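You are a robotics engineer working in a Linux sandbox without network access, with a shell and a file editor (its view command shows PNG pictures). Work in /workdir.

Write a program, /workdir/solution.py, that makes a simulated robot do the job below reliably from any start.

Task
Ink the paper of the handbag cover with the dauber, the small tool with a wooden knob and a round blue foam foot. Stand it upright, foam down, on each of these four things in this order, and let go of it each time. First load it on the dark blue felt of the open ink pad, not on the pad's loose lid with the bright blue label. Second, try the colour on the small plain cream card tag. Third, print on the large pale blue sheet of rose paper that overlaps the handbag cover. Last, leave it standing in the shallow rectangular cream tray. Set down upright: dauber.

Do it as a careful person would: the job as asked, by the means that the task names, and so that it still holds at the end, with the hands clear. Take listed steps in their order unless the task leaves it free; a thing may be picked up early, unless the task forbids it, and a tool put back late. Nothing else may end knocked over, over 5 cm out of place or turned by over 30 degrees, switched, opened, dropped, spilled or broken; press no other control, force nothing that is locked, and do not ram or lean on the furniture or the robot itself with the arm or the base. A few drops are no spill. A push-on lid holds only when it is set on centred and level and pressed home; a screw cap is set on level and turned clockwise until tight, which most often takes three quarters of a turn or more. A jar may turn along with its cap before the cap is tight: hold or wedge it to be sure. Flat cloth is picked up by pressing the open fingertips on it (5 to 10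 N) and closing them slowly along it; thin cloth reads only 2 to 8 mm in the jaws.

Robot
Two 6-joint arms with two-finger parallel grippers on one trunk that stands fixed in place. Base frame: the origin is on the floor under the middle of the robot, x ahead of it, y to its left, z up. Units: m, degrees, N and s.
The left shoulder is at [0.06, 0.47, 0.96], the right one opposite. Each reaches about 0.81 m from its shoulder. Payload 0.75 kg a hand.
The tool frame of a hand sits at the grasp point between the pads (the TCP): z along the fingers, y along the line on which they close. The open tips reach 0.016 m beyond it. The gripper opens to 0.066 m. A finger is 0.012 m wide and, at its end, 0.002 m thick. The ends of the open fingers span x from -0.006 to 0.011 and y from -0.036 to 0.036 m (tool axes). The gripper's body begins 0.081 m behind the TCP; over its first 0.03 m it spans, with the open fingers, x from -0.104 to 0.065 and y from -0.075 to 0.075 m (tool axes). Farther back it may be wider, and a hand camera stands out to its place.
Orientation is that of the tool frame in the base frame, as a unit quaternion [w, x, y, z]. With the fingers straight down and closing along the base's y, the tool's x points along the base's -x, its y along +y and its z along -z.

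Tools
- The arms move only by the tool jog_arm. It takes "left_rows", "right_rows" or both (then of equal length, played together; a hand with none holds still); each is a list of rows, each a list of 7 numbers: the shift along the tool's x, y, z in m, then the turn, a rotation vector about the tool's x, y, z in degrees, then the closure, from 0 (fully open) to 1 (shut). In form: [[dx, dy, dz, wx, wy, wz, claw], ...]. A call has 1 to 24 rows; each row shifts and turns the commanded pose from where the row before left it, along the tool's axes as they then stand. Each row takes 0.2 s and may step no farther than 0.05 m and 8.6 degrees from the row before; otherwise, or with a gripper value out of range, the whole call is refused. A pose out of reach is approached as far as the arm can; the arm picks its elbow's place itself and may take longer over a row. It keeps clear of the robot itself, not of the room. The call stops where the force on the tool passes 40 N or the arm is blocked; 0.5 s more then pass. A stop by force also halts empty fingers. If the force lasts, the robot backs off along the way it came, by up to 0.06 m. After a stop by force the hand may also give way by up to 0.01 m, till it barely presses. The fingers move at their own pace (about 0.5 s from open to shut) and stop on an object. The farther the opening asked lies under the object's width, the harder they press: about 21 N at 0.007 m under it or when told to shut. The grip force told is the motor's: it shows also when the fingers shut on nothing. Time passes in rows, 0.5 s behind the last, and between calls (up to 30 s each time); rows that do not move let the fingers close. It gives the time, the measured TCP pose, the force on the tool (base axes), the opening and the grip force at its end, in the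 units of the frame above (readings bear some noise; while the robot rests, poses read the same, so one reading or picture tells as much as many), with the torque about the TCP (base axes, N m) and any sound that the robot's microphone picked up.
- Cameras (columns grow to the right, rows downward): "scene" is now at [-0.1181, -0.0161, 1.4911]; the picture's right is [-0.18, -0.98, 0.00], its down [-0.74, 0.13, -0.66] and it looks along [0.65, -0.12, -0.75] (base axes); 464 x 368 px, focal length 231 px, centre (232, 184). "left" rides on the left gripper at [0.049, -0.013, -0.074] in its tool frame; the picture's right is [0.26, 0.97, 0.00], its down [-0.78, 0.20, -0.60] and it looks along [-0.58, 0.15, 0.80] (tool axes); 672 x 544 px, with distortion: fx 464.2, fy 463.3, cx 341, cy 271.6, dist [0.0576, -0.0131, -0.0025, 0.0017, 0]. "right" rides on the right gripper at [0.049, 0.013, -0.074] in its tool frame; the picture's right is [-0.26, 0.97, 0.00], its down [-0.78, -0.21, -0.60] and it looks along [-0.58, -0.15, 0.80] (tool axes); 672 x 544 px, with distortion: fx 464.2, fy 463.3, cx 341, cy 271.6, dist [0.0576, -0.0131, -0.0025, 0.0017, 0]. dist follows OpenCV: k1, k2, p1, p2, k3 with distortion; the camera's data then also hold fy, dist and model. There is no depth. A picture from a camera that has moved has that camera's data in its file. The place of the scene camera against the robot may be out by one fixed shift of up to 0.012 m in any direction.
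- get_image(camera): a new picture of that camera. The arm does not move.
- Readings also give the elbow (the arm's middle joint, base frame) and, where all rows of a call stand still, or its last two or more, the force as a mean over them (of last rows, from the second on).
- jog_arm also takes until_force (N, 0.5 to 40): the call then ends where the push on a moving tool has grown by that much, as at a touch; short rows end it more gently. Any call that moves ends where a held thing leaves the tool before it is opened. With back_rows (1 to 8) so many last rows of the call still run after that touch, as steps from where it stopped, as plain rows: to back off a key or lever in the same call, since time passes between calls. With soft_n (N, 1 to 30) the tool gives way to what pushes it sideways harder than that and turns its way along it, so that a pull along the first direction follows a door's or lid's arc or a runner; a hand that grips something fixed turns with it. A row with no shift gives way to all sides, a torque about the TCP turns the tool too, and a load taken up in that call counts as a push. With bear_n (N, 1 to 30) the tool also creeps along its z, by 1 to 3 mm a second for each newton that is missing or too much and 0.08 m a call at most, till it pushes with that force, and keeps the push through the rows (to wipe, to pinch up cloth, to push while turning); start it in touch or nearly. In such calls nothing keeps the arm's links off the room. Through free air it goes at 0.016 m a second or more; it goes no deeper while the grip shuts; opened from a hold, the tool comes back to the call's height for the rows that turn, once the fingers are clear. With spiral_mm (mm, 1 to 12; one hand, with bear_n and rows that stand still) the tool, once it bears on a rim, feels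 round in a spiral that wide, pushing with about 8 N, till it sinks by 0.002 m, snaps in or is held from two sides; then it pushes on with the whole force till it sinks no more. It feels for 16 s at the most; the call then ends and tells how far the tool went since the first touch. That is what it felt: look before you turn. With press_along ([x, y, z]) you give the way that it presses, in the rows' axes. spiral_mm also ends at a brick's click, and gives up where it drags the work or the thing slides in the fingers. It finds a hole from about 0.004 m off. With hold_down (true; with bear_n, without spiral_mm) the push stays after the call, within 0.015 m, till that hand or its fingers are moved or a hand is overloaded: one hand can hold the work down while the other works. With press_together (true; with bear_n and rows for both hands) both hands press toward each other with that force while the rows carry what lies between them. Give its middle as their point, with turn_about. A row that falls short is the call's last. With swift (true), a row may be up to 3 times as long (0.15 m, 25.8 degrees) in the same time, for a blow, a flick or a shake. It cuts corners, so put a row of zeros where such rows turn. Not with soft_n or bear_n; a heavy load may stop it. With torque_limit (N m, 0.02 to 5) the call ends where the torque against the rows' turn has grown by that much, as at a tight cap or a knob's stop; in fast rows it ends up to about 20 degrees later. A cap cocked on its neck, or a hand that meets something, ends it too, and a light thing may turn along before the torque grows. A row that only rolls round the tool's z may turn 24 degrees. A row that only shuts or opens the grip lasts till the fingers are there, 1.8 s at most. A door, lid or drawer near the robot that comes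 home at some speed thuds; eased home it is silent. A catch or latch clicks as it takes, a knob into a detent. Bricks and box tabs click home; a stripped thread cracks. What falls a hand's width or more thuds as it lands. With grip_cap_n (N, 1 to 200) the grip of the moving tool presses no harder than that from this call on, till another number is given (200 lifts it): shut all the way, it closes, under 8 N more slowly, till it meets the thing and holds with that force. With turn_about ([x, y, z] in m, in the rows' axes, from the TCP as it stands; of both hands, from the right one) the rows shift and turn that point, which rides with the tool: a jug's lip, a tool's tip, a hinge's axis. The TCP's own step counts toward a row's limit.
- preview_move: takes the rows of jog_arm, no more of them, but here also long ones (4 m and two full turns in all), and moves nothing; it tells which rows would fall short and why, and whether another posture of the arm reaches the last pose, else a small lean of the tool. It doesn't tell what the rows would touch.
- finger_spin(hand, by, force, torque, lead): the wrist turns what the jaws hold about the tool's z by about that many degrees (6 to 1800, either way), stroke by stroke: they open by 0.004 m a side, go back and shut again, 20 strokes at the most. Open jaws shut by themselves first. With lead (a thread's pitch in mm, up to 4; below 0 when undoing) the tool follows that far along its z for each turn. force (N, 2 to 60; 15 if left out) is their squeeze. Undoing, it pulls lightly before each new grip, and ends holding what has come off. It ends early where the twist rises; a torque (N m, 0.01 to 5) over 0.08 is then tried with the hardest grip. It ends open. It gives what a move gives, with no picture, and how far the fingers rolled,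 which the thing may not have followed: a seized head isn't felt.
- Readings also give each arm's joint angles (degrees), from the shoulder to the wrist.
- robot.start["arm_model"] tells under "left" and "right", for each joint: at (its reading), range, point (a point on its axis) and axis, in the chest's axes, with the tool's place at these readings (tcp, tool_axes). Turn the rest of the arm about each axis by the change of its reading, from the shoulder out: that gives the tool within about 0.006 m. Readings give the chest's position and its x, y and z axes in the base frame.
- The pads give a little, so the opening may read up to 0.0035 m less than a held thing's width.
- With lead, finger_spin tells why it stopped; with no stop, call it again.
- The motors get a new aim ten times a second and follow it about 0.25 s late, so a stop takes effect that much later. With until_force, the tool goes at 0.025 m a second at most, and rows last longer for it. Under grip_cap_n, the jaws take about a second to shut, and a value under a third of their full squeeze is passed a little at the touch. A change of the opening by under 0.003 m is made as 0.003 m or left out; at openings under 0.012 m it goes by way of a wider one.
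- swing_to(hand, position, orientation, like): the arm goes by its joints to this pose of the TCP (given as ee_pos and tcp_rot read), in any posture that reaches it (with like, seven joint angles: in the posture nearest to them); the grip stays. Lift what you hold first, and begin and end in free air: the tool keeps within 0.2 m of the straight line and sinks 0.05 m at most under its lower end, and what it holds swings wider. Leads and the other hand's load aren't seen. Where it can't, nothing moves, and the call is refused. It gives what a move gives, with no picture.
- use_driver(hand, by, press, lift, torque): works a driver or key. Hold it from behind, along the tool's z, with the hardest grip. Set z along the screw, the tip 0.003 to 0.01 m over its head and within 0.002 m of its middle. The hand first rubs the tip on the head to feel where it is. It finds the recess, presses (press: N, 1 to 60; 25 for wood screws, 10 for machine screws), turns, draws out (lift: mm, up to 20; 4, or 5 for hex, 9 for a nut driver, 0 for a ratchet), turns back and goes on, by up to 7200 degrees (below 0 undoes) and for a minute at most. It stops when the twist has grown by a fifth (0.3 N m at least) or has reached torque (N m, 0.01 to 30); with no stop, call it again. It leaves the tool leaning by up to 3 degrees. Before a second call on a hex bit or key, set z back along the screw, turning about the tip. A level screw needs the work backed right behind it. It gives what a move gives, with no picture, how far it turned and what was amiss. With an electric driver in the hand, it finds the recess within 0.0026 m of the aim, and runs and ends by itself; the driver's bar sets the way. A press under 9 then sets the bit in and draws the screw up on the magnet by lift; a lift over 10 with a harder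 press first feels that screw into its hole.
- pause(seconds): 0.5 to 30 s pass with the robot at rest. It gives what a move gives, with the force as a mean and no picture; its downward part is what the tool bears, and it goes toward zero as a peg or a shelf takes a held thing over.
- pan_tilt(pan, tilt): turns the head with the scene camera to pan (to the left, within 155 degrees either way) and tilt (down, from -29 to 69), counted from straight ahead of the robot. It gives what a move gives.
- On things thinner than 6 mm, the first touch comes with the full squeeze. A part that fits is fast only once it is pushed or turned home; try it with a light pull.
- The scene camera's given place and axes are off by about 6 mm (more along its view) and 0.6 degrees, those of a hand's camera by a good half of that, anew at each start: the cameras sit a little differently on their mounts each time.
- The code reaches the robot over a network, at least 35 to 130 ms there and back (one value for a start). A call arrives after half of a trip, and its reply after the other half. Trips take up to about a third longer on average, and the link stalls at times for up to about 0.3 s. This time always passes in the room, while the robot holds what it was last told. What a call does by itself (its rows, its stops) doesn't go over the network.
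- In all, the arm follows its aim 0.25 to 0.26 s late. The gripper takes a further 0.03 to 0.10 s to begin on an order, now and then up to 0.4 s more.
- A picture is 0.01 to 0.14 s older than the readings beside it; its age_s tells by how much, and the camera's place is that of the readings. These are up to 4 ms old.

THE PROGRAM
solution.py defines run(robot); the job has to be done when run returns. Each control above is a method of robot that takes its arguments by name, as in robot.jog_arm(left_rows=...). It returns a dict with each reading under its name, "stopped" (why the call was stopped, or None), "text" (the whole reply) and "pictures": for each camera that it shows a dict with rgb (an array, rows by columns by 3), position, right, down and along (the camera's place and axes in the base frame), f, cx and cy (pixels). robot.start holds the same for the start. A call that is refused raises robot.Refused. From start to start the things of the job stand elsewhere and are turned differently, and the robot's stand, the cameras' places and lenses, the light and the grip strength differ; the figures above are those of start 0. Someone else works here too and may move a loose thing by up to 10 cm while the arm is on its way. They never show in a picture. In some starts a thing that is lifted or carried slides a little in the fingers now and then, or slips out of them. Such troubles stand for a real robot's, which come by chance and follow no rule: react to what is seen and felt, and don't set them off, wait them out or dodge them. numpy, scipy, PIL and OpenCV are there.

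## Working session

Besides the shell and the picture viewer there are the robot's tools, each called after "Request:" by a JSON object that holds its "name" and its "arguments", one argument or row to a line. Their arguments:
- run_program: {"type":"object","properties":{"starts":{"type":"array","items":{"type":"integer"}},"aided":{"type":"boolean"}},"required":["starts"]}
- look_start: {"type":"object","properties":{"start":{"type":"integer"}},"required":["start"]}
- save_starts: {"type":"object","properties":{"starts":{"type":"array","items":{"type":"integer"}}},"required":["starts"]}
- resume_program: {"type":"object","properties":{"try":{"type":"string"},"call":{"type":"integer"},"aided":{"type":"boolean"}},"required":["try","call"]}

Start 0 reads:
time_s: 0.0
left_ee_pos: [0.3792, 0.1744, 0.967]
left_tcp_rot: [-0.004, 0.0, 1.0, 0.003]
left_force: [0.6, -0.9, -0.8]
left_wrist_torque: [-0.03, -0.04, -0.02]
left_gripper_width: 0.066
left_gripper_force: 0.0
left_joint angles: [42.8, 16.9, 0.0, 85.2, 0.1, 78.5, 42.7]
left_elbow: [0.1659, 0.3722, 1.2298]
right_ee_pos: [0.3439, -0.6992, 1.0555]
right_tcp_rot: [-0.015, 0.001, 1.0, 0.012]
right_force: [-1.5, 1.2, -0.5]
right_wrist_torque: [-0.1, -0.05, 0.0]
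right_gripper_width: 0.066
right_gripper_force: 0.1
right_joint angles: [-38.9, 2.4, 0.0, 88.0, 0.0, 91.8, -38.9]
right_elbow: [0.116, -0.5149, 1.2569]
chest position: [-0.0001, -0.0001, 0.9602]
chest axes: [[1.0, 0.0, 0.0], [0.0, 1.0, 0.0], [0.0, 0.0, 1.0]]
head pan, tilt: [-10.3, 48.3]
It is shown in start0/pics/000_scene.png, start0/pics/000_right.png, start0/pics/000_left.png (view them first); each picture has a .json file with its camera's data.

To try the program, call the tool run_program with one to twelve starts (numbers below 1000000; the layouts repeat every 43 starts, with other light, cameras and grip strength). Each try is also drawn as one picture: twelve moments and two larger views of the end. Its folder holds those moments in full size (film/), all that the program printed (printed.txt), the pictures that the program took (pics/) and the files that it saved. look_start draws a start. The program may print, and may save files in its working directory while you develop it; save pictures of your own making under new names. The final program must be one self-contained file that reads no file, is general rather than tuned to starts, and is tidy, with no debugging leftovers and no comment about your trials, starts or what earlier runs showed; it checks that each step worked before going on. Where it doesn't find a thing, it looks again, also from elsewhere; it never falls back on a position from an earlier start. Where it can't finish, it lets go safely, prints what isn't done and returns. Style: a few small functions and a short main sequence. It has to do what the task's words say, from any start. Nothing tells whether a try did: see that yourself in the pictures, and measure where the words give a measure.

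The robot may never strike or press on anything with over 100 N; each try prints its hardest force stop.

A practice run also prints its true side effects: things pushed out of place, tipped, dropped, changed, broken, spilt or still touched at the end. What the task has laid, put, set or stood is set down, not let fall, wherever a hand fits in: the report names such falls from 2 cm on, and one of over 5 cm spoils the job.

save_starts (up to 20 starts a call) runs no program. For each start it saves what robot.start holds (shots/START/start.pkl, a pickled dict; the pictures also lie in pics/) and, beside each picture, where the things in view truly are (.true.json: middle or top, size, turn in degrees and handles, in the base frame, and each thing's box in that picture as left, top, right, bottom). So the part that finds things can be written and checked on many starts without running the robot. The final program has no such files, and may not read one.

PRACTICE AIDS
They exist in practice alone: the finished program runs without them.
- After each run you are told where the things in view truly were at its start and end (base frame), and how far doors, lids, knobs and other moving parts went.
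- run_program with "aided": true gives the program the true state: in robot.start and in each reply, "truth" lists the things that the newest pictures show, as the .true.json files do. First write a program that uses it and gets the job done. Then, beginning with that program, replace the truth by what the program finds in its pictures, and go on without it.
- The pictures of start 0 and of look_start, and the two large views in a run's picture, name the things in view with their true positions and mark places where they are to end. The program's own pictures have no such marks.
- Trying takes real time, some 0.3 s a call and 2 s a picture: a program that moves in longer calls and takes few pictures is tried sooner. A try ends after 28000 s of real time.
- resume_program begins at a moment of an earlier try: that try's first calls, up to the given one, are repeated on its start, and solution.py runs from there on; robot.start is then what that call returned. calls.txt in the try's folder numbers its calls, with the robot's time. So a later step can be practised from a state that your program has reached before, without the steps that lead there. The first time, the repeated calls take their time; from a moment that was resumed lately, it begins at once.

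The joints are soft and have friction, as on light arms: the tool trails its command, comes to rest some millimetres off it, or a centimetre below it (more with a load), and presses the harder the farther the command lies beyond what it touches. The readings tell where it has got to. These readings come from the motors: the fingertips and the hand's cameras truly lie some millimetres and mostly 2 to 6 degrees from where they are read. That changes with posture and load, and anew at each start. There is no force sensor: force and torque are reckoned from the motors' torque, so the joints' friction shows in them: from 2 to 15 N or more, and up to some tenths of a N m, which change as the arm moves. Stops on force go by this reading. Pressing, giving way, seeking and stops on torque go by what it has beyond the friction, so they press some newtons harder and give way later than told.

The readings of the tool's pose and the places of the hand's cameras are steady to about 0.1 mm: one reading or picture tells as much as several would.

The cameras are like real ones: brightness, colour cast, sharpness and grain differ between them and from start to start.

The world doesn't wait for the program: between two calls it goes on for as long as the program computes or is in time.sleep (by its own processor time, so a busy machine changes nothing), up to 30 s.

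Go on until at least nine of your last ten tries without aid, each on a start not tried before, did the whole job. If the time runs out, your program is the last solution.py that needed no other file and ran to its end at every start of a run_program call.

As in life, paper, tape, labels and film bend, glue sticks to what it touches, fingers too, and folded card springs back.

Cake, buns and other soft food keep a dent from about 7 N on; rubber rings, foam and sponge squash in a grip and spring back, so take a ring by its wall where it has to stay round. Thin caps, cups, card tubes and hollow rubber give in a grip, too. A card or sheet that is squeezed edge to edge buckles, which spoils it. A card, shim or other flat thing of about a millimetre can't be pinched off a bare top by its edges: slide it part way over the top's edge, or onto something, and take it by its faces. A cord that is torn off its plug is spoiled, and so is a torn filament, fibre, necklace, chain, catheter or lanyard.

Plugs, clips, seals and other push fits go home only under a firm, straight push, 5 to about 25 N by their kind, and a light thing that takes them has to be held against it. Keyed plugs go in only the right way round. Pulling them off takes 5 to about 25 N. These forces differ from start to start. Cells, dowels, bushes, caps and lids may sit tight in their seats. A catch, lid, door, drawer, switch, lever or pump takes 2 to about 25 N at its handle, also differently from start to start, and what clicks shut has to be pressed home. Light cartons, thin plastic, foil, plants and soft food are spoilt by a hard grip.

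```bash
cd /workdir; ls -laR . | head -50; cat start0/pics/*.json; nproc; free -g; python3 -V
```

```text
.:
total 16
drwxr-xr-x  4 agent agent 4096 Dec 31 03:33 .
drwxr-xr-x 22 root  root  4096 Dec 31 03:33 ..
drwxr-xr-x  2 agent agent 4096 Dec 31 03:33 pics
drwxr-xr-x  3 agent agent 4096 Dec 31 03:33 start0

./pics:
total 8
drwxr-xr-x 2 agent agent 4096 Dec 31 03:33 .
drwxr-xr-x 4 agent agent 4096 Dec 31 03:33 ..

./start0:
total 12
drwxr-xr-x 3 agent agent 4096 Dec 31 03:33 .
drwxr-xr-x 4 agent agent 4096 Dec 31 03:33 ..
drwxr-xr-x 2 agent agent 4096 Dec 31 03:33 pics

./start0/pics:
total 1036
drwxr-xr-x 2 agent agent   4096 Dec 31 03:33 .
drwxr-xr-x 3 agent agent   4096 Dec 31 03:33 ..
-rw-r--r-- 1 agent agent    275 Jan  1  1970 000_left.json
-rw-r--r-- 1 agent agent 380074 Jan  1  1970 000_left.png
-rw-r--r-- 1 agent agent    277 Jan  1  1970 000_right.json
-rw-r--r-- 1 agent agent 395500 Jan  1  1970 000_right.png
-rw-r--r-- 1 agent agent    198 Jan  1  1970 000_scene.json
-rw-r--r-- 1 agent agent 259607 Jan  1  1970 000_scene.png
{"position": [0.3319, 0.1608, 1.0412], "right": [-0.2555, 0.9668, 0.009], "down": [0.7814, 0.201, 0.5907], "along": [0.5692, 0.1579, -0.8069], "f": 464.2, "cx": 341.0, "cy": 271.6, "fy": 463.3, "dist": [0.0576, -0.0131, -0.0025, 0.0017, 0], "model": "radial", "age_s": 0.038}{"position": [0.297, -0.6882, 1.1315], "right": [0.2579, 0.966, 0.0143], "down": [0.7927, -0.2201, 0.5685], "along": [0.5523, -0.1353, -0.8225], "f": 464.2, "cx": 341.0, "cy": 271.6, "fy": 463.3, "dist": [0.0576, -0.0131, -0.0025, 0.0017, 0], "model": "radial", "age_s": 0.041}{"position": [-0.1181, -0.0161, 1.4911], "right": [-0.1784, -0.984, 0.0], "down": [-0.7351, 0.1333, -0.6647], "along": [0.654, -0.1186, -0.7471], "f": 231.1, "cx": 232.0, "cy": 184.0, "age_s":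 0.04}2
               total        used        free      shared  buff/cache   available
Mem:               3           0           3           0           0           3
Swap:              0           0           0
Python 3.13.15
```

View /workdir/start0/pics/000_scene.png

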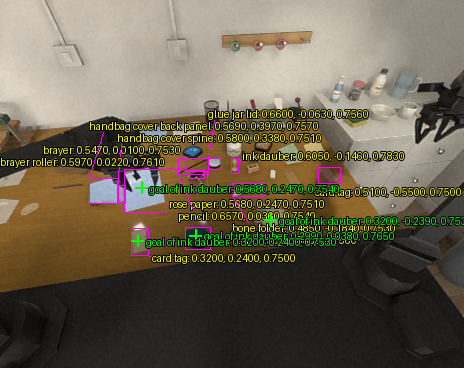

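View /workdir/start0/pics/000_right.png

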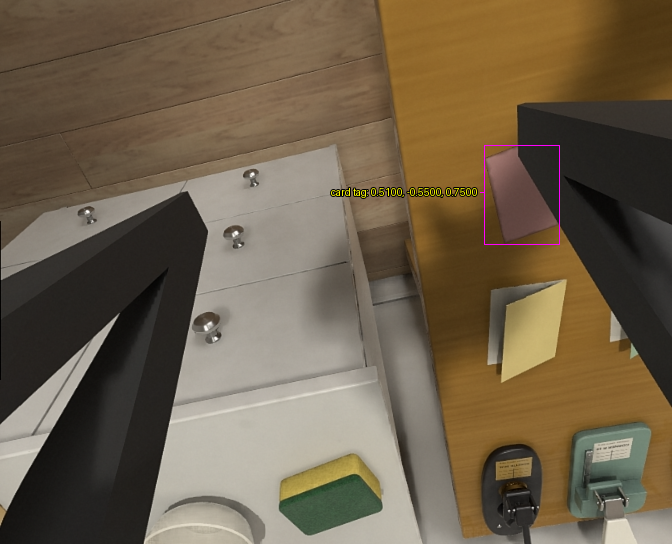

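View /workdir/start0/pics/000_left.png

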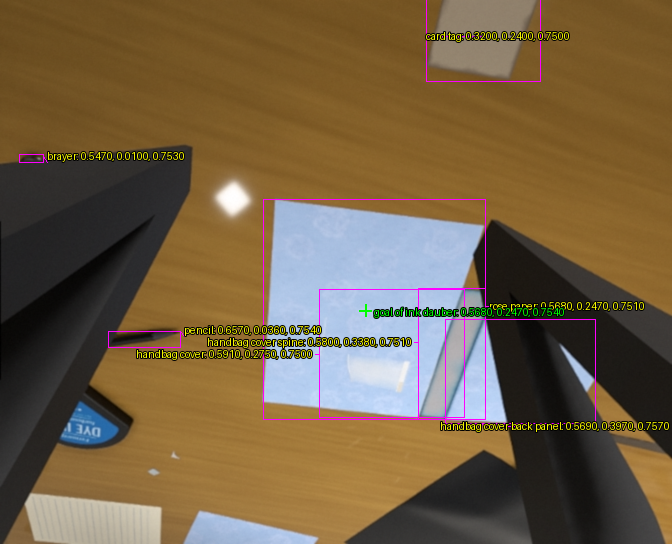

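Request:
{"name": "save_starts", "arguments": {
  "starts": [0,1,2,3,4,5,6,7,8,9,10,11,12,13,14,15,16,17,18,19]
}}

```text
shots/0: start.pkl, pics/000_scene.true.json, pics/000_right.true.json, pics/000_left.true.json
shots/1: start.pkl, pics/000_scene.true.json, pics/000_right.true.json, pics/000_left.true.json
shots/2: start.pkl, pics/000_scene.true.json, pics/000_right.true.json, pics/000_left.true.json
shots/3: start.pkl, pics/000_scene.true.json, pics/000_right.true.json, pics/000_left.true.json
shots/4: start.pkl, pics/000_scene.true.json, pics/000_right.true.json, pics/000_left.true.json
shots/5: start.pkl, pics/000_scene.true.json, pics/000_right.true.json, pics/000_left.true.json
shots/6: start.pkl, pics/000_scene.true.json, pics/000_right.true.json, pics/000_left.true.json
shots/7: start.pkl, pics/000_scene.true.json, pics/000_right.true.json, pics/000_left.true.json
shots/8: start.pkl, pics/000_scene.true.json, pics/000_right.true.json, pics/000_left.true.json
shots/9: start.pkl, pics/000_scene.true.json, pics/000_right.true.json, pics/000_left.true.json
shots/10: start.pkl, pics/000_scene.true.json, pics/000_right.true.json, pics/000_left.true.json
shots/11: start.pkl, pics/000_scene.true.json, pics/000_right.true.json, pics/000_left.true.json
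shots/12: start.pkl, pics/000_scene.true.json, pics/000_right.true.json, pics/000_left.true.json
shots/13: start.pkl, pics/000_scene.true.json, pics/000_right.true.json, pics/000_left.true.json
shots/14: start.pkl, pics/000_scene.true.json, pics/000_right.true.json, pics/000_left.true.json
shots/15: start.pkl, pics/000_scene.true.json, pics/000_right.true.json, pics/000_left.true.json
shots/16: start.pkl, pics/000_scene.true.json, pics/000_right.true.json, pics/000_left.true.json
shots/17: start.pkl, pics/000_scene.true.json, pics/000_right.true.json, pics/000_left.true.json
shots/18: start.pkl, pics/000_scene.true.json, pics/000_right.true.json, pics/000_left.true.json
shots/19: start.pkl, pics/000_scene.true.json, pics/000_right.true.json, pics/000_left.true.json
```

Request:
{"name": "look_start", "arguments": {
  "start": 1
}}

```text
time_s: 0.0
left_ee_pos: [0.3365, 0.1102, 1.0068]
left_tcp_rot: [-0.003, 0.001, 1.0, 0.004]
left_force: [0.9, -1.3, 0.7]
left_wrist_torque: [0.06, 0.0, -0.03]
left_gripper_width: 0.066
left_gripper_force: 0.0
left_joint angles: [52.5, 19.5, 0.0, 73.6, 0.0, 87.5, 52.3]
left_elbow: [0.155, 0.3459, 1.2229]
right_ee_pos: [0.2966, -0.7449, 1.0049]
right_tcp_rot: [-0.013, 0.001, 1.0, 0.014]
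right_force: [0.7, -0.2, -0.2]
right_wrist_torque: [0.03, 0.01, 0.01]
right_gripper_width: 0.066
right_gripper_force: 0.0
right_joint angles: [-49.2, 3.0, 0.0, 97.0, -0.1, 82.2, -49.2]
right_elbow: [0.109, -0.5271, 1.2569]
chest position: [0.0001, -0.0, 0.9601]
chest axes: [[1.0, -0.0002, 0.0], [0.0002, 1.0, 0.0], [0.0, 0.0, 1.0]]
head pan, tilt: [6.9, 40.6]
pictures: runs/002_start1/pics/000_scene.png, runs/002_start1/pics/000_right.png, runs/002_start1/pics/000_left.png
```

```bash
cd /workdir; ls shots/0 shots/0/pics; cat shots/0/pics/000_scene.true.json; python3 -c "
import pickle
d=pickle.load(open('shots/0/start.pkl','rb'))
for k,v in d.items():
    if k=='pictures':
        for c,p in v.items(): print(c,{a:(b if a!='rgb' else (b.shape,b.dtype)) for a,b in p.items()})
    else: print(k,':',repr(v))
"; pip list 2>/dev/null
```

```text
shots/0:
pics
start.pkl

shots/0/pics:
000_left.json
000_left.png
000_left.true.json
000_right.json
000_right.png
000_right.true.json
000_scene.json
000_scene.png
000_scene.true.json
{"time_s": 0.0, "things": [{"name": "ink dauber", "centre": [0.605, -0.146, 0.783], "size": [0.032, 0.032, 0.066], "yaw": -108.0, "tilt": 0, "foot_top_z": [0.75, 0.816], "box": [231, 158, 238, 173]}, {"name": "ink pad", "centre": [0.299, 0.038, 0.756], "size": [0.098, 0.089, 0.012], "yaw": 49.0, "tilt": 0, "foot_top_z": [0.75, 0.762], "box": [185, 227, 210, 249]}, {"name": "card tag", "centre": [0.32, 0.24, 0.75], "size": [0.05, 0.09, 0.0], "yaw": -82.0, "tilt": 0, "foot_top_z": [0.75, 0.75], "box": [131, 228, 148, 255]}, {"name": "rose paper", "centre": [0.568, 0.247, 0.751], "corners": [[0.684, 0.192, 0.75], [0.659, 0.338, 0.751], [0.452, 0.303, 0.75], [0.477, 0.157, 0.75]], "top_z": 0.751, "own_corners": [[0.452, 0.303, 0.75], [0.477, 0.157, 0.75], [0.684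, 0.192, 0.75], [0.659, 0.338, 0.751]], "lies_open": 1.0, "box": [124, 169, 165, 212]}, {"name": "scrap tray", "top": [0.32, -0.239, 0.753], "size": [0.07, 0.11], "yaw": 149.0}, {"name": "handbag cover", "centre": [0.591, 0.275, 0.75], "size": [0.102, 0.153, 0.001], "yaw": -80.0, "tilt": 0, "foot_top_z": [0.75, 0.751]}, {"name": "brayer", "centre": [0.547, 0.01, 0.753], "size": [0.092, 0.108, 0.011], "yaw": -77.0, "tilt": 5, "foot_top_z": [0.743, 0.764], "box": [187, 171, 207, 193]}, {"name": "handbag cover spine", "centre": [0.58, 0.338, 0.751], "moves": "turns", "axis": [-0.98, -0.17, 0.0], "pivot": [0.582, 0.325, 0.75], "now": -0.4, "shut_open": [90.0, 0.0], "box": [117, 185, 125, 203]}, {"name": "brayer roller", "centre": [0.597, 0.022, 0.761], "moves": "turns", "axis": [0.22, -0.98, 0.0], "pivot": [0.597, 0.022, 0.761], "now": 0.0, "shut_open": [0.0, 360.0], "box": [189, 170, 204, 178]}, {"name": "handbag cover back panel", "centre": [0.569, 0.397, 0.757], "moves": "turns", "axis": [-0.98, -0.17, 0.0], "pivot": [0.577, 0.351, 0.75], "now": -7.8, "shut_open": [90.0, 0.0], "box": [89, 178, 118, 203]}, {"name": "card tag", "centre": [0.51, -0.55, 0.75], "size": [0.05, 0.09, 0.0], "yaw": -81.0, "tilt": 0, "foot_top_z": [0.75, 0.75], "box": [318, 167, 340, 183]}, {"name": "pencil", "centre": [0.657, 0.036, 0.754], "size": [0.166, 0.008, 0.007], "yaw": -62.0, "tilt": 0, "foot_top_z": [0.75, 0.757], "box": [178, 158, 208, 174]}, {"name": "glue jar lid", "centre": [0.66, -0.063, 0.756], "size": [0.062, 0.062, 0.012], "yaw": -90.0, "tilt": 0, "foot_top_z": [0.75, 0.762], "box": [208, 158, 221, 169]}, {"name": "bone folder", "centre": [0.485, -0.184, 0.753], "size": [0.148, 0.021, 0.006], "yaw": -76.0, "tilt": 0, "foot_top_z": [0.75, 0.756], "box": [232, 183, 264, 196]}]}stopped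 : None
text : 'time_s: 0.0\nleft_ee_pos: [0.3792, 0.1744, 0.967]\nleft_tcp_rot: [-0.004, 0.0, 1.0, 0.003]\nleft_force: [0.6, -0.9, -0.8]\nleft_wrist_torque: [-0.03, -0.04, -0.02]\nleft_gripper_width: 0.066\nleft_gripper_force: 0.0\nleft_joint angles: [42.8, 16.9, 0.0, 85.2, 0.1, 78.5, 42.7]\nleft_elbow: [0.1659, 0.3722, 1.2298]\nright_ee_pos: [0.3439, -0.6992, 1.0555]\nright_tcp_rot: [-0.015, 0.001, 1.0, 0.012]\nright_force: [-1.5, 1.2, -0.5]\nright_wrist_torque: [-0.1, -0.05, 0.0]\nright_gripper_width: 0.066\nright_gripper_force: 0.1\nright_joint angles: [-38.9, 2.4, 0.0, 88.0, 0.0, 91.8, -38.9]\nright_elbow: [0.116, -0.5149, 1.2569]\nchest position: [-0.0001, -0.0001, 0.9602]\nchest axes: [[1.0, 0.0, 0.0], [0.0, 1.0, 0.0], [0.0, 0.0, 1.0]]\nhead pan, tilt: [-10.3, 48.3]'
time_s : 0.0
left_ee_pos : [0.3792, 0.1744, 0.967]
left_tcp_rot : [-0.004, 0.0, 1.0, 0.003]
left_force : [0.6, -0.9, -0.8]
left_wrist_torque : [-0.03, -0.04, -0.02]
left_gripper_width : 0.066
left_gripper_force : 0.0
left_joint angles : [42.8, 16.9, 0.0, 85.2, 0.1, 78.5, 42.7]
left_elbow : [0.1659, 0.3722, 1.2298]
right_ee_pos : [0.3439, -0.6992, 1.0555]
right_tcp_rot : [-0.015, 0.001, 1.0, 0.012]
right_force : [-1.5, 1.2, -0.5]
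right_wrist_torque : [-0.1, -0.05, 0.0]
right_gripper_width : 0.066
right_gripper_force : 0.1
right_joint angles : [-38.9, 2.4, 0.0, 88.0, 0.0, 91.8, -38.9]
right_elbow : [0.116, -0.5149, 1.2569]
chest position : [-0.0001, -0.0001, 0.9602]
chest axes : [[1.0, 0.0, 0.0], [0.0, 1.0, 0.0], [0.0, 0.0, 1.0]]
head pan, tilt : [-10.3, 48.3]
scene {'position': array([-0.1181, -0.0161,  1.4911]), 'right': array([-0.1784, -0.984 ,  0.    ]), 'down': array([-0.7351,  0.1333, -0.6647]), 'along': array([ 0.654 , -0.1186, -0.7471]), 'f': 231.1, 'cx': 232.0, 'cy': 184.0, 'age_s': 0.04, 'rgb': ((368, 464, 3), dtype('uint8'))}
right {'position': array([ 0.297 , -0.6882,  1.1315]), 'right': array([0.2579, 0.966 , 0.0143]), 'down': array([ 0.7927, -0.2201,  0.5685]), 'along': array([ 0.5523, -0.1353, -0.8225]), 'f': 464.2, 'cx': 341.0, 'cy': 271.6, 'fy': 463.3, 'dist': array([ 0.0576, -0.0131, -0.0025,  0.0017,  0.    ]), 'model': 'radial', 'age_s': 0.041, 'rgb': ((544, 672, 3), dtype('uint8'))}
left {'position': array([0.3319, 0.1608, 1.0412]), 'right': array([-0.2555,  0.9668,  0.009 ]), 'down': array([0.7814, 0.201 , 0.5907]), 'along': array([ 0.5692,  0.1579, -0.8069]), 'f': 464.2, 'cx': 341.0, 'cy': 271.6, 'fy': 463.3, 'dist': array([ 0.0576, -0.0131, -0.0025,  0.0017,  0.    ]), 'model': 'radial', 'age_s': 0.038, 'rgb': ((544, 672, 3), dtype('uint8'))}
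arm_model : {'left': {'at': [42.77, 16.89, 0.0, 85.24, 0.06, 78.55, 42.68], 'range': [[-175.0, 175.0], [-104.0, 70.0], [0.0, 0.0], [2.0, 178.0], [-175.0, 175.0], [-105.0, 126.0], [-175.0, 175.0]], 'point': [[0.06, 0.47, -0.048], [0.06, 0.47, 0.0], [0.06, 0.47, 0.0], [0.1658, 0.3721, 0.2698], [0.3094, 0.2393, 0.2277], [0.3811, 0.1729, 0.2067], [0.3801, 0.1737, 0.102]], 'axis': [[0.0, 0.0, -1.0], [0.6791, 0.7341, 0.0], [0.0, 0.0, 0.0], [0.6791, 0.7341, 0.0], [-0.7177, 0.6639, 0.2101], [0.6789, 0.7342, -0.0011], [0.0094, -0.0072, 0.9999]], 'slides': [False, False, False, False, False, False, False], 'tcp': [0.3793, 0.1744, 0.007], 'tool_axes': [[-1.0, 0.0005, 0.0086], [0.0006, 1.0, 0.0072], [-0.0086, 0.0072, -0.9999]]}, 'right': {'at': [-38.93, 2.42, 0.0, 87.97, -0.04, 91.76, -38.87], 'range': [[-175.0, 175.0], [-104.0, 70.0], [0.0, 0.0], [2.0, 178.0], [-175.0, 175.0], [-105.0, 126.0], [-175.0, 175.0]], 'point': [[0.06, -0.47, -0.0481], [0.06, -0.47, 0.0], [0.06, -0.47, 0.0], [0.1162, -0.5154, 0.2972], [0.2717, -0.641, 0.2958], [0.3495, -0.7038, 0.2951], [0.3464, -0.7014, 0.1905]], 'axis': [[0.0, 0.0, 1.0], [0.6283, 0.778, 0.0], [0.0, 0.0, 0.0], [0.6283, 0.778, 0.0], [0.7779, -0.6283, -0.0069], [0.6283, 0.778, -0.0007], [-0.0297, 0.0231, -0.9993]], 'slides': [False, False, False, False, False, False, False], 'tcp': [0.3437, -0.6992, 0.0955], 'tool_axes': [[-0.9996, 0.0015, 0.029], [0.0021, 0.9997, 0.023], [-0.0289, 0.0231, -0.9993]]}}
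```

Request:
{"name": "save_starts", "arguments": {
  "starts": [20,21,22,23,24,25,26,27,28,29]
}}

```text
shots/20: start.pkl, pics/000_scene.true.json, pics/000_right.true.json, pics/000_left.true.json
shots/21: start.pkl, pics/000_scene.true.json, pics/000_right.true.json, pics/000_left.true.json
shots/22: start.pkl, pics/000_scene.true.json, pics/000_right.true.json, pics/000_left.true.json
shots/23: start.pkl, pics/000_scene.true.json, pics/000_right.true.json, pics/000_left.true.json
shots/24: start.pkl, pics/000_scene.true.json, pics/000_right.true.json, pics/000_left.true.json
shots/25: start.pkl, pics/000_scene.true.json, pics/000_right.true.json, pics/000_left.true.json
shots/26: start.pkl, pics/000_scene.true.json, pics/000_right.true.json, pics/000_left.true.json
shots/27: start.pkl, pics/000_scene.true.json, pics/000_right.true.json, pics/000_left.true.json
shots/28: start.pkl, pics/000_scene.true.json, pics/000_right.true.json, pics/000_left.true.json
shots/29: start.pkl, pics/000_scene.true.json, pics/000_right.true.json, pics/000_left.true.json
```

```bash
cd /workdir; mkdir -p tmp; cat > tools.py <<'E'
import pickle, json, numpy as np, cv2
from PIL import Image
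def start(s): return pickle.load(open(f'/workdir/shots/{s}/start.pkl','rb'))
def truth(s,c='scene'): return json.load(open(f'/workdir/shots/{s}/pics/000_{c}.true.json'))['things']
def grid(ims,n,out):
    h=max(i.shape[0] for i in ims); w=max(i.shape[1] for i in ims)
    R=(len(ims)+n-1)//n
    G=np.zeros((R*h,n*w,3),np.uint8)
    for k,i in enumerate(ims): G[k//n*h:k//n*h+i.shape[0],k%n*w:k%n*w+i.shape[1]]=i
    Image.fromarray(G).save(out)
E
python3 -c "
from tools import *
for s in range(30):
    d=start(s); t=truth(s)
    def g(n): return [(x.get('centre',x.get('top')),x.get('yaw')) for x in t if x['name']==n]
    print(s,'D',g('ink dauber'),'P',g('ink pad'),'T',g('card tag'),'R',g('rose paper'),'Y',g('scrap tray'), d['head pan, tilt'])
names={}
for s in range(30):
  for c in ['scene','left','right']:
    for x in truth(s,c): names.setdefault(x['name'],set()).add(s)
for n in names: print(n,len(names[n]))
for b in range(0,12,4):
  grid([cv2.resize(start(s)['pictures']['scene']['rgb'],None,fx=2,fy=2,interpolation=cv2.INTER_CUBIC) for s in range(b,b+4)],2,f'tmp/g{b}.png')
"; python3 -c "import cv2,scipy,numpy;print(cv2.__version__,scipy.__version__,numpy.__version__)"; python3 -c "import torch"; python3 -c "import sklearn"; which gcc g++
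```

```text
0 D [([0.605, -0.146, 0.783], -108.0)] P [([0.299, 0.038, 0.756], 49.0)] T [([0.32, 0.24, 0.75], -82.0), ([0.51, -0.55, 0.75], -81.0)] R [([0.568, 0.247, 0.751], None)] Y [([0.32, -0.239, 0.753], 149.0)] [-10.3, 48.3]
1 D [([0.677, -0.24, 0.783], 37.0)] P [([0.419, -0.075, 0.756], -122.0)] T [([0.44, 0.22, 0.75], 34.0), ([0.56, -0.65, 0.75], -81.0), ([0.565, -0.485, 0.75], -84.0)] R [([0.618, 0.147, 0.751], None)] Y [([0.32, -0.33, 0.753], -84.0)] [6.9, 40.6]
2 D [([0.646, -0.179, 0.783], 83.0)] P [([0.355, -0.001, 0.756], 158.0)] T [([0.325, 0.183, 0.75], -38.0), ([0.51, -0.6, 0.75], -81.0), ([0.515, -0.435, 0.75], -84.0)] R [([0.568, 0.197, 0.751], None)] Y [([0.301, -0.294, 0.753], -141.0)] [-3.4, 52.0]
3 D [([0.598, -0.25, 0.783], 0.0)] P [([0.356, -0.072, 0.756], -158.0)] T [([0.318, 0.08, 0.75], -147.0), ([0.465, -0.485, 0.75], -84.0)] R [([0.518, 0.147, 0.751], None)] Y [([0.269, -0.24, 0.753], 89.0), ([0.269, -0.24, 0.762], 177.0)] [15.2, 57.2]
4 D [([0.624, -0.302, 0.783], 65.0)] P [([0.408, -0.117, 0.756], 111.0)] T [([0.392, 0.054, 0.75], -65.0), ([0.515, -0.535, 0.75], -84.0)] R [([0.568, 0.097, 0.751], None)] Y [([0.268, -0.155, 0.753], 88.0), ([0.268, -0.155, 0.762], 176.0)] [-10.6, 54.7]
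5 D [([0.635, -0.314, 0.783], 168.0)] P [([0.371, -0.132, 0.756], -43.0)] T [([0.4, 0.034, 0.75], 69.0), ([0.515, -0.535, 0.75], -84.0)] R [([0.568, 0.097, 0.751], None)] Y [([0.264, -0.368, 0.753], -99.0), ([0.264, -0.368, 0.762], -11.0)] [-3.6, 52.8]
6 D [([0.561, -0.244, 0.783], -3.0)] P [([0.341, -0.164, 0.756], -115.0)] T [([0.286, 0.182, 0.75], -155.0), ([0.51, -0.65, 0.75], -81.0)] R [([0.568, 0.147, 0.751], None)] Y [([0.295, -0.332, 0.753], -83.0)] [-4.3, 57.4]
7 D [([0.575, -0.269, 0.783], 166.0)] P [([0.27, -0.097, 0.756], -107.0)] T [([0.264, 0.156, 0.75], 72.0), ([0.515, -0.535, 0.75], -84.0)] R [([0.568, 0.097, 0.751], None)] Y [([0.255, -0.363, 0.753], 178.0), ([0.255, -0.363, 0.762], -94.0)] [-9.7, 55.9]
8 D [([0.595, -0.269, 0.783], 168.0)] P [([0.346, -0.033, 0.756], 64.0)] T [([0.367, 0.125, 0.75], -94.0), ([0.51, -0.7, 0.75], -81.0), ([0.515, -0.535, 0.75], -84.0)] R [([0.568, 0.097, 0.751], None)] Y [([0.252, -0.206, 0.753], -173.0), ([0.252, -0.206, 0.762], -85.0)] [3.0, 57.4]
9 D [([0.639, -0.229, 0.783], -2.0)] P [([0.415, -0.048, 0.756], 10.0)] T [([0.231, 0.153, 0.75], 120.0)] R [([0.568, 0.197, 0.751], None)] Y [([0.285, -0.283, 0.753], -22.0), ([0.285, -0.283, 0.762], 66.0)] [-6.1, 60.5]
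10 D [([0.6, -0.201, 0.783], -163.0)] P [([0.336, -0.055, 0.756], -109.0)] T [([0.32, 0.143, 0.75], 8.0)] R [([0.618, 0.147, 0.751], None)] Y [([0.371, -0.368, 0.753], 160.0), ([0.371, -0.368, 0.762], -112.0)] [-5.8, 59.0]
11 D [([0.549, -0.228, 0.783], -45.0)] P [([0.359, 0.039, 0.756], -94.0)] T [([0.395, 0.221, 0.75], -149.0), ([0.51, -0.65, 0.75], -81.0), ([0.515, -0.485, 0.75], -84.0)] R [([0.568, 0.147, 0.751], None)] Y [([0.363, -0.27, 0.753], -131.0), ([0.363, -0.27, 0.762], -43.0)] [-7.6, 52.4]
12 D [([0.569, -0.158, 0.783], -97.0)] P [([0.268, 0.067, 0.756], 14.0)] T [([0.336, 0.175, 0.75], -33.0), ([0.515, -0.435, 0.75], -84.0), ([0.51, -0.6, 0.75], -81.0)] R [([0.568, 0.197, 0.751], None)] Y [([0.248, -0.265, 0.753], -79.0), ([0.248, -0.265, 0.762], 9.0)] [-5.3, 62.1]
13 D [([0.61, -0.263, 0.783], 6.0)] P [([0.431, -0.043, 0.756], -116.0)] T [([0.447, 0.146, 0.75], -37.0)] R [([0.618, 0.097, 0.751], None)] Y [([0.358, -0.274, 0.753], -1.0), ([0.358, -0.274, 0.762], 87.0)] [6.3, 50.1]
14 D [([0.66, -0.131, 0.783], 115.0)] P [([0.412, 0.039, 0.756], -81.0)] T [([0.482, 0.218, 0.75], -111.0), ([0.61, -0.55, 0.75], -81.0)] R [([0.668, 0.247, 0.751], None)] Y [([0.342, -0.25, 0.753], 163.0)] [-2.6, 43.3]
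15 D [([0.67, -0.178, 0.783], -80.0)] P [([0.412, 0.037, 0.756], 159.0)] T [([0.271, 0.181, 0.75], 0.0), ([0.56, -0.6, 0.75], -81.0), ([0.565, -0.435, 0.75], -84.0)] R [([0.618, 0.197, 0.751], None)] Y [([0.319, -0.132, 0.753], -24.0), ([0.319, -0.132, 0.762], 64.0)] [10.6, 57.3]
16 D [([0.678, -0.256, 0.783], 7.0)] P [([0.379, -0.043, 0.756], -170.0)] T [([0.448, 0.154, 0.75], 139.0)] R [([0.618, 0.147, 0.751], None)] Y [([0.416, -0.324, 0.753], -179.0), ([0.416, -0.324, 0.762], -91.0)] [-2.6, 54.3]
17 D [([0.649, -0.256, 0.783], 134.0)] P [([0.291, -0.022, 0.756], -101.0)] T [([0.296, 0.139, 0.75], -67.0)] R [([0.568, 0.147, 0.751], None)] Y [([0.298, -0.188, 0.753], -77.0), ([0.298, -0.188, 0.762], 11.0)] [9.7, 45.7]
18 D [([0.674, -0.2, 0.783], 124.0)] P [([0.449, -0.015, 0.756], -119.0)] T [([0.319, 0.052, 0.75], -50.0), ([0.565, -0.435, 0.75], -84.0)] R [([0.618, 0.197, 0.751], None)] Y [([0.286, -0.122, 0.753], 135.0), ([0.286, -0.122, 0.762], -137.0)] [6.0, 59.9]
19 D [([0.681, -0.3, 0.783], -126.0)] P [([0.433, -0.002, 0.756], 0.0)] T [([0.328, -0.045, 0.75], -115.0), ([0.56, -0.7, 0.75], -81.0)] R [([0.618, 0.097, 0.751], None)] Y [([0.295, -0.284, 0.753], -32.0), ([0.295, -0.284, 0.762], 56.0)] [-2.2, 54.1]
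20 D [([0.669, -0.202, 0.783], 81.0)] P [([0.432, -0.049, 0.756], 0.0)] T [([0.327, 0.16, 0.75], 94.0), ([0.61, -0.65, 0.75], -81.0)] R [([0.668, 0.147, 0.751], None)] Y [([0.336, -0.209, 0.753], -114.0), ([0.336, -0.209, 0.762], -26.0)] [-6.2, 53.5]
21 D [([0.641, -0.292, 0.783], 6.0)] P [([0.307, -0.119, 0.756], -88.0)] T [([0.261, 0.074, 0.75], -77.0), ([0.515, -0.535, 0.75], -84.0)] R [([0.568, 0.097, 0.751], None)] Y [([0.387, -0.299, 0.753], -159.0), ([0.387, -0.299, 0.762], -71.0)] [-21.4, 51.2]
22 D [([0.549, -0.238, 0.783], -135.0)] P [([0.39, 0.019, 0.756], -179.0)] T [([0.335, 0.22, 0.75], -155.0)] R [([0.568, 0.147, 0.751], None)] Y [([0.317, -0.306, 0.753], 93.0), ([0.317, -0.306, 0.762], -179.0)] [-15.0, 44.8]
23 D [([0.704, -0.234, 0.783], -7.0)] P [([0.333, -0.093, 0.756], -160.0)] T [([0.326, 0.189, 0.75], -46.0)] R [([0.618, 0.147, 0.751], None)] Y [([0.415, -0.341, 0.753], 90.0), ([0.415, -0.341, 0.762], 178.0)] [-7.6, 41.0]
24 D [([0.556, -0.245, 0.783], 73.0)] P [([0.31, 0.0, 0.756], -135.0)] T [([0.349, 0.178, 0.75], -101.0), ([0.51, -0.65, 0.75], -81.0), ([0.515, -0.485, 0.75], -84.0)] R [([0.568, 0.147, 0.751], None)] Y [([0.314, -0.273, 0.753], 108.0)] [-19.9, 44.5]
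25 D [([0.555, -0.233, 0.783], -127.0)] P [([0.403, 0.005, 0.756], 177.0)] T [([0.351, 0.205, 0.75], -108.0), ([0.51, -0.65, 0.75], -81.0), ([0.515, -0.485, 0.75], -84.0)] R [([0.568, 0.147, 0.751], None)] Y [([0.3, -0.194, 0.753], -71.0), ([0.3, -0.194, 0.762], 17.0)] [-10.5, 55.4]
26 D [([0.601, -0.303, 0.783], -76.0)] P [([0.369, -0.06, 0.756], 133.0)] T [([0.281, 0.083, 0.75], -124.0), ([0.56, -0.7, 0.75], -81.0)] R [([0.618, 0.097, 0.751], None)] Y [([0.336, -0.313, 0.753], -153.0), ([0.336, -0.313, 0.762], -65.0)] [-13.3, 53.1]
27 D [([0.613, -0.247, 0.783], 69.0)] P [([0.385, -0.053, 0.756], -125.0)] T [([0.354, 0.135, 0.75], 39.0), ([0.515, -0.485, 0.75], -84.0)] R [([0.568, 0.147, 0.751], None)] Y [([0.345, -0.332, 0.753], -150.0), ([0.345, -0.332, 0.762], -62.0)] [-22.8, 54.6]
28 D [([0.498, -0.218, 0.783], 109.0)] P [([0.354, -0.025, 0.756], 9.0)] T [([0.317, 0.155, 0.75], -156.0)] R [([0.518, 0.147, 0.751], None)] Y [([0.324, -0.357, 0.753], -36.0), ([0.324, -0.357, 0.762], 52.0)] [-18.2, 54.1]
29 D [([0.635, -0.262, 0.783], 144.0)] P [([0.317, -0.094, 0.756], -172.0)] T [([0.233, 0.04, 0.75], 22.0), ([0.515, -0.485, 0.75], -84.0)] R [([0.568, 0.147, 0.751], None)] Y [([0.315, -0.324, 0.753], -54.0), ([0.315, -0.324, 0.762], 34.0)] [-9.9, 46.6]
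ink dauber 30
ink pad 30
card tag 30
rose paper 30
scrap tray 30
handbag cover 25
brayer 25
handbag cover spine 24
brayer roller 24
handbag cover back panel 23
pencil 7
glue jar lid 6
bone folder 19
handbag cover flap 6
handbag cover top strip 6
yellow card leaf 5
folded card 7
rubber stamp 15
eraser 13
glue jar 3
green card leaf 4
ink pad lid 1
4.12.0 1.16.1 2.3.5Traceback (most recent call last):
  File "<string>", line 1, in <module>
    import torch
ModuleNotFoundError: No module named 'torch'
Traceback (most recent call last):
  File "<string>", line 1, in <module>
    import sklearn
ModuleNotFoundError: No module named 'sklearn'
which: no gcc in (/usr/local/sbin:/usr/local/bin:/usr/sbin:/usr/bin:/sbin:/bin)
which: no g++ in (/usr/local/sbin:/usr/local/bin:/usr/sbin:/usr/bin:/sbin:/bin)
```

View /workdir/tmp/g0.png

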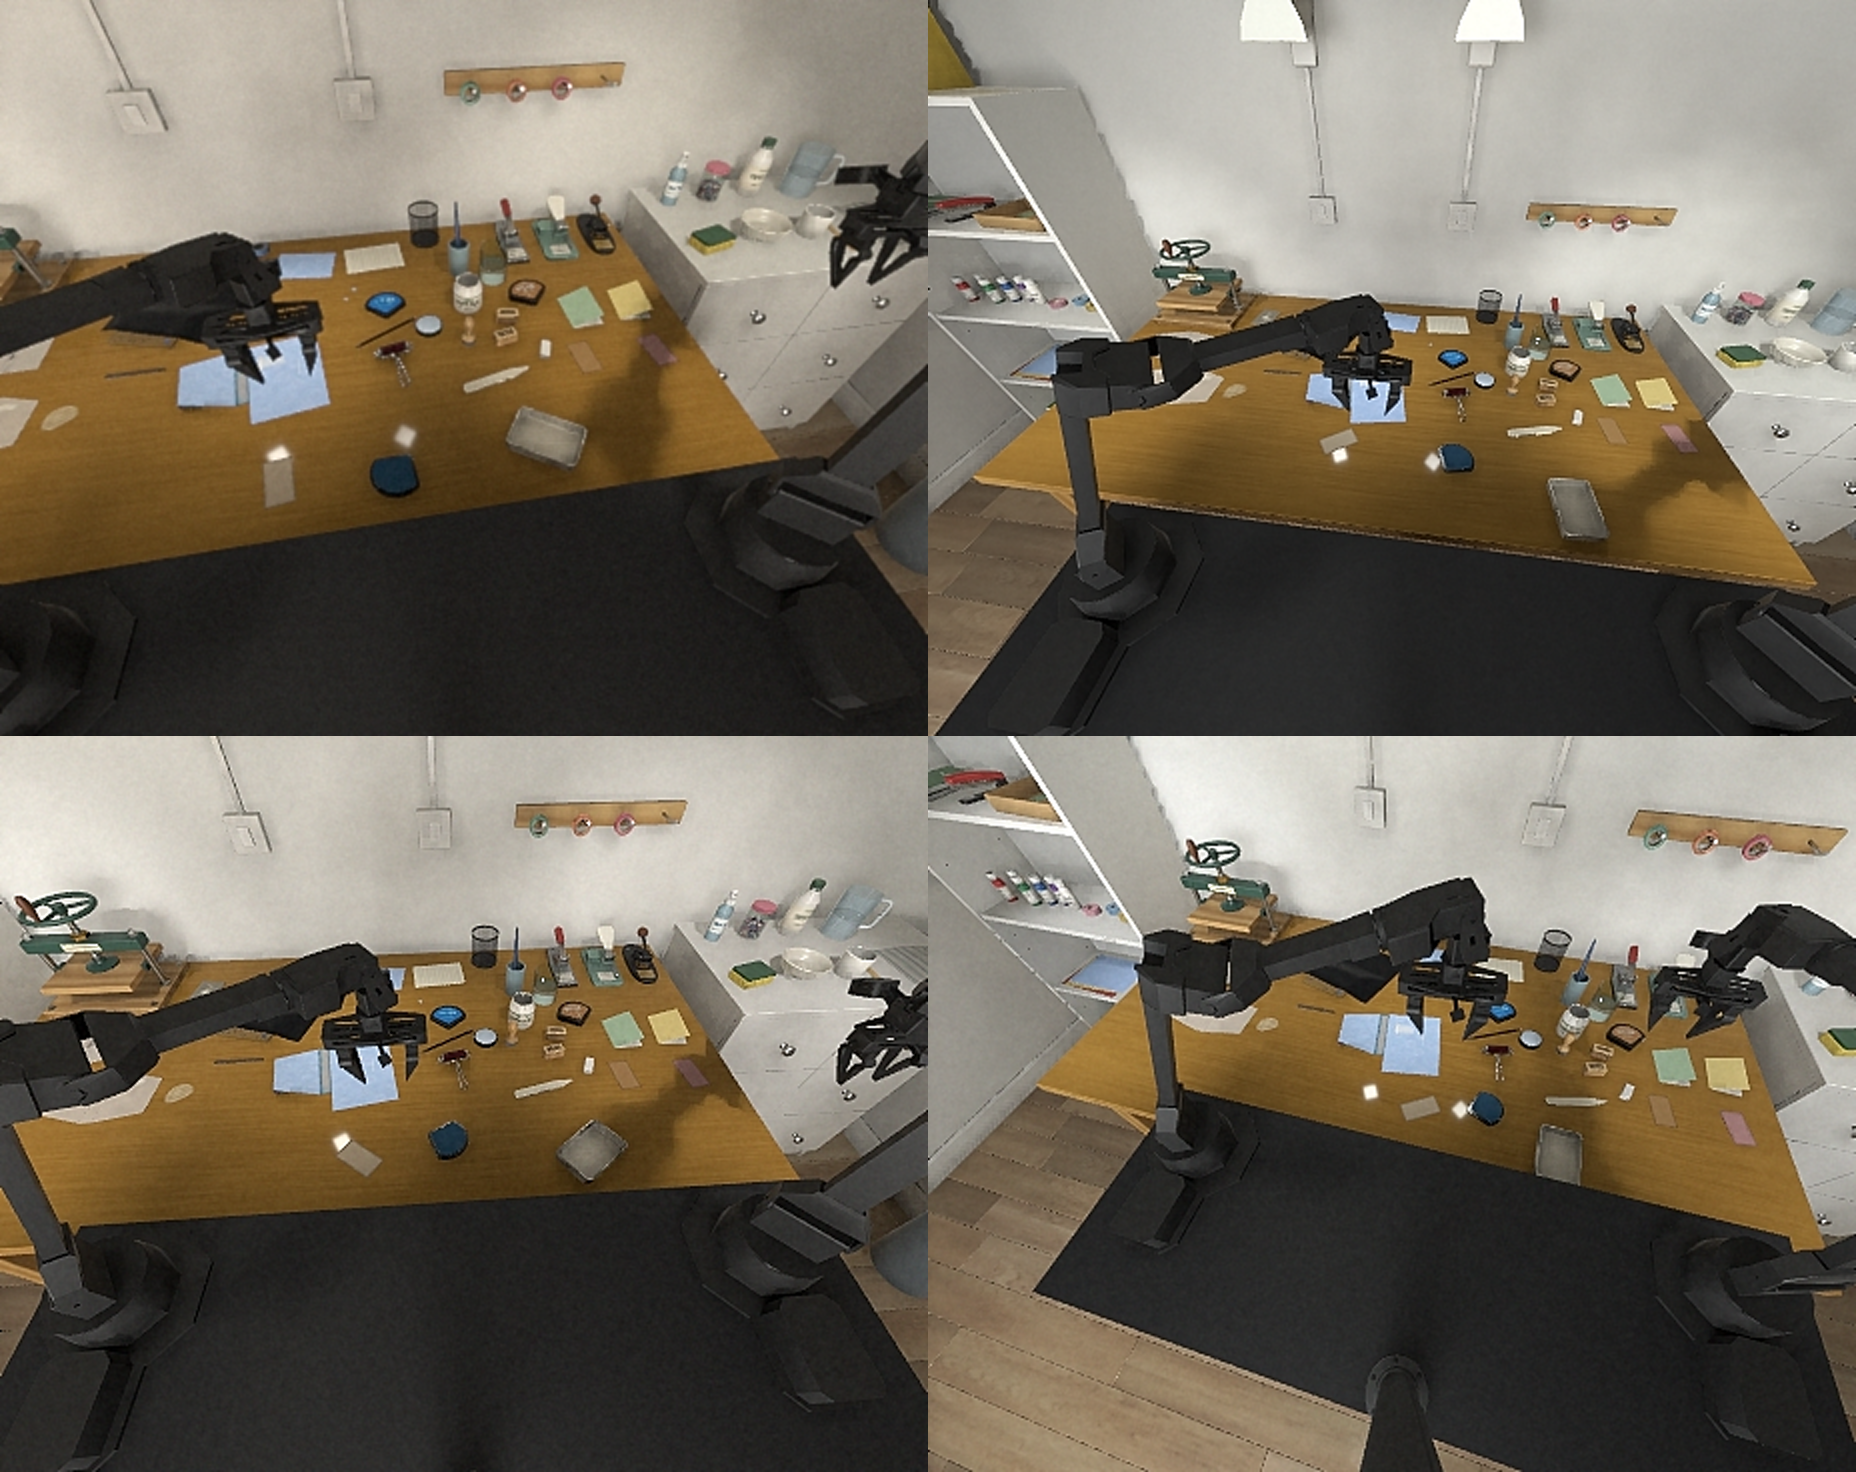

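```bash
cd /workdir; cat >> tools.py <<'E'
def project(p,P):
    P=np.asarray(P,float); d=P-np.asarray(p['position'])
    x=d@np.asarray(p['right']); y=d@np.asarray(p['down']); z=d@np.asarray(p['along'])
    x=x/z; y=y/z
    if 'dist' in p:
        k1,k2,p1,p2,k3=p['dist']; r=x*x+y*y; s=1+k1*r+k2*r*r+k3*r**3
        x,y=x*s+2*p1*x*y+p2*(r+2*x*x), y*s+p1*(r+2*y*y)+2*p2*x*y
    return np.stack([p['f']*x+p['cx'],p.get('fy',p['f'])*y+p['cy']],-1)
def rect(p,x0=0.15,x1=0.95,y0=-0.7,y1=0.55,res=0.002,z=0.75):
    X,Y=np.meshgrid(np.arange(x1,x0,-res),np.arange(y1,y0,-res),indexing='ij')
    uv=project(p,np.stack([X,Y,np.full_like(X,z)],-1)).astype(np.float32)
    return cv2.remap(p['rgb'],uv[...,0],uv[...,1],cv2.INTER_CUBIC)
E
python3 -c "
from tools import *
for b in range(0,30,12):
  grid([rect(start(s)['pictures']['scene']) for s in range(b,min(30,b+12))],3,f'tmp/r{b}.png')
for s in range(30):
  d=start(s); p=d['pictures']; print(s,p['scene']['position'],p['scene']['f'],p['left']['f'],p['right']['f'],d['arm_model']['right']['point'][1],d['chest position'],d['left_ee_pos'],d['right_ee_pos'])
"
```

```text
0 [-0.1181 -0.0161  1.4911] 231.1 464.2 464.2 [0.06, -0.47, 0.0] [-0.0001, -0.0001, 0.9602] [0.3792, 0.1744, 0.967] [0.3439, -0.6992, 1.0555]
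1 [-0.1096  0.0118  1.5038] 179.6 464.2 464.2 [0.06, -0.47, 0.0] [0.0001, -0.0, 0.9601] [0.3365, 0.1102, 1.0068] [0.2966, -0.7449, 1.0049]
2 [-0.121  -0.0052  1.4854] 202.0 464.2 464.2 [0.06, -0.47, 0.0] [0.0, 0.0, 0.9601] [0.3405, 0.0963, 0.9874] [0.3134, -0.7276, 0.9543]
3 [-0.1303  0.0209  1.478 ] 174.5 464.2 464.2 [0.06, -0.47, 0.0] [0.0002, -0.0002, 0.96] [0.2848, 0.0574, 1.0623] [0.4576, -0.3509, 1.0027]
4 [-0.1257 -0.0152  1.4814] 201.2 464.2 464.2 [0.06, -0.47, 0.0] [0.0001, 0.0, 0.9599] [0.3475, 0.067, 1.0201] [0.4136, -0.3206, 1.0725]
5 [-0.1221 -0.0053  1.4841] 226.7 464.2 464.2 [0.06, -0.47, 0.0] [0.0001, -0.0001, 0.9601] [0.2887, 0.026, 1.039] [0.4216, -0.3449, 1.0319]
6 [-0.128  -0.0059  1.4776] 190.2 464.2 464.2 [0.06, -0.47, 0.0] [0.0, -0.0002, 0.9598] [0.2771, 0.0873, 1.0608] [0.2733, -0.766, 1.0759]
7 [-0.1271 -0.0137  1.4797] 177.7 464.2 464.2 [0.06, -0.47, 0.0] [0.0001, -0.0, 0.9599] [0.3487, 0.0614, 1.0034] [0.3778, -0.308, 1.0467]
8 [-0.128   0.0041  1.4776] 182.6 464.2 464.2 [0.06, -0.47, 0.0] [-0.0, 0.0001, 0.9602] [0.3345, 0.1153, 0.9963] [0.289, -0.7502, 0.9797]
9 [-0.1326 -0.0079  1.4734] 192.1 464.2 464.2 [0.06, -0.47, 0.0] [0.0001, 0.0001, 0.96] [0.34, 0.0997, 1.0026] [0.322, -0.1463, 1.0624]
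10 [-0.1305 -0.0078  1.4754] 188.6 464.2 464.2 [0.06, -0.47, 0.0] [0.0001, -0.0, 0.9601] [0.3367, 0.1094, 1.0155] [0.3445, -0.2374, 1.0978]
11 [-0.1222 -0.0113  1.4848] 201.8 464.2 464.2 [0.06, -0.47, 0.0] [0.0002, 0.0001, 0.96] [0.3398, 0.1009, 1.0122] [0.3151, -0.7272, 0.9894]
12 [-0.1348 -0.0067  1.4713] 182.4 464.2 464.2 [0.06, -0.47, 0.0] [0.0002, 0.0, 0.9599] [0.3758, 0.1842, 1.0115] [0.395, -0.4707, 1.0076]
13 [-0.1191  0.0098  1.4883] 182.1 464.2 464.2 [0.06, -0.47, 0.0] [-0.0, -0.0, 0.96] [0.3466, 0.0728, 1.0254] [0.358, -0.2168, 1.0526]
14 [-0.1114 -0.0043  1.4993] 233.2 464.2 464.2 [0.06, -0.47, 0.0] [0.0001, -0.0001, 0.9601] [0.3243, 0.1421, 1.0381] [0.3391, -0.7045, 1.0691]
15 [-0.129   0.0147  1.4778] 200.6 464.2 464.2 [0.06, -0.47, 0.0] [-0.0, -0.0, 0.96] [0.33, 0.1289, 1.0586] [0.3381, -0.704, 1.0251]
16 [-0.1238 -0.0038  1.4819] 239.4 464.2 464.2 [0.06, -0.47, 0.0] [-0.0001, 0.0001, 0.96] [0.3362, 0.1108, 0.9873] [0.3114, -0.1689, 1.0931]
17 [-0.1151  0.0157  1.4953] 173.3 464.2 464.2 [0.06, -0.47, 0.0] [0.0001, -0.0001, 0.96] [0.3275, 0.1363, 1.059] [0.3491, -0.2302, 1.0786]
18 [-0.1317  0.008   1.4741] 176.1 464.2 464.2 [0.06, -0.47, 0.0] [0.0001, -0.0001, 0.96] [0.3328, 0.123, 1.0006] [0.3665, -0.2023, 1.0291]
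19 [-0.1236 -0.0032  1.4822] 176.5 464.2 464.2 [0.06, -0.47, 0.0] [-0.0002, -0.0001, 0.96] [0.3477, 0.0654, 0.9668] [0.266, -0.77, 1.0455]
20 [-0.1232 -0.009   1.4832] 239.4 464.2 464.2 [0.06, -0.47, 0.0] [-0.0, -0.0, 0.9599] [0.3914, 0.1473, 0.9665] [0.3103, -0.7337, 1.0366]
21 [-0.126  -0.0317  1.4866] 191.1 464.2 464.2 [0.06, -0.47, 0.0] [0.0002, -0.0, 0.96] [0.3471, 0.0725, 1.0307] [0.3752, -0.3073, 1.0073]
22 [-0.116  -0.0243  1.4968] 186.6 464.2 464.2 [0.06, -0.47, 0.0] [-0.0001, -0.0, 0.9599] [0.337, 0.1081, 0.9921] [0.3152, -0.162, 1.0791]
23 [-0.11   -0.0128  1.5031] 198.7 464.2 464.2 [0.06, -0.47, 0.0] [0.0, -0.0, 0.96] [0.3957, 0.1334, 0.9661] [0.3446, -0.2376, 1.0539]
24 [-0.1182 -0.0322  1.4972] 184.9 464.2 464.2 [0.06, -0.47, 0.0] [0.0001, 0.0001, 0.9601] [0.332, 0.1234, 1.0363] [0.3029, -0.7402, 1.0185]
25 [-0.1265 -0.0149  1.4804] 226.3 464.2 464.2 [0.06, -0.47, 0.0] [-0.0002, -0.0, 0.9601] [0.3353, 0.1144, 1.0209] [0.318, -0.725, 1.0071]
26 [-0.1246 -0.0196  1.4837] 188.8 464.2 464.2 [0.06, -0.47, 0.0] [-0.0001, 0.0, 0.9599] [0.3438, 0.0843, 0.9654] [0.2637, -0.7679, 1.041]
27 [-0.1307 -0.0321  1.4816] 186.5 464.2 464.2 [0.06, -0.47, 0.0] [-0.0001, 0.0001, 0.96] [0.3397, 0.1001, 0.9941] [0.3454, -0.2364, 1.0379]
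28 [-0.1277 -0.0261  1.4823] 182.3 464.2 464.2 [0.06, -0.47, 0.0] [0.0, -0.0, 0.96] [0.3932, 0.1425, 0.9659] [0.3426, -0.2399, 1.0553]
29 [-0.116  -0.016   1.4938] 182.5 464.2 464.2 [0.06, -0.47, 0.0] [-0.0001, -0.0, 0.9603] [0.2862, 0.0473, 1.0495] [0.403, -0.3449, 1.015]
```

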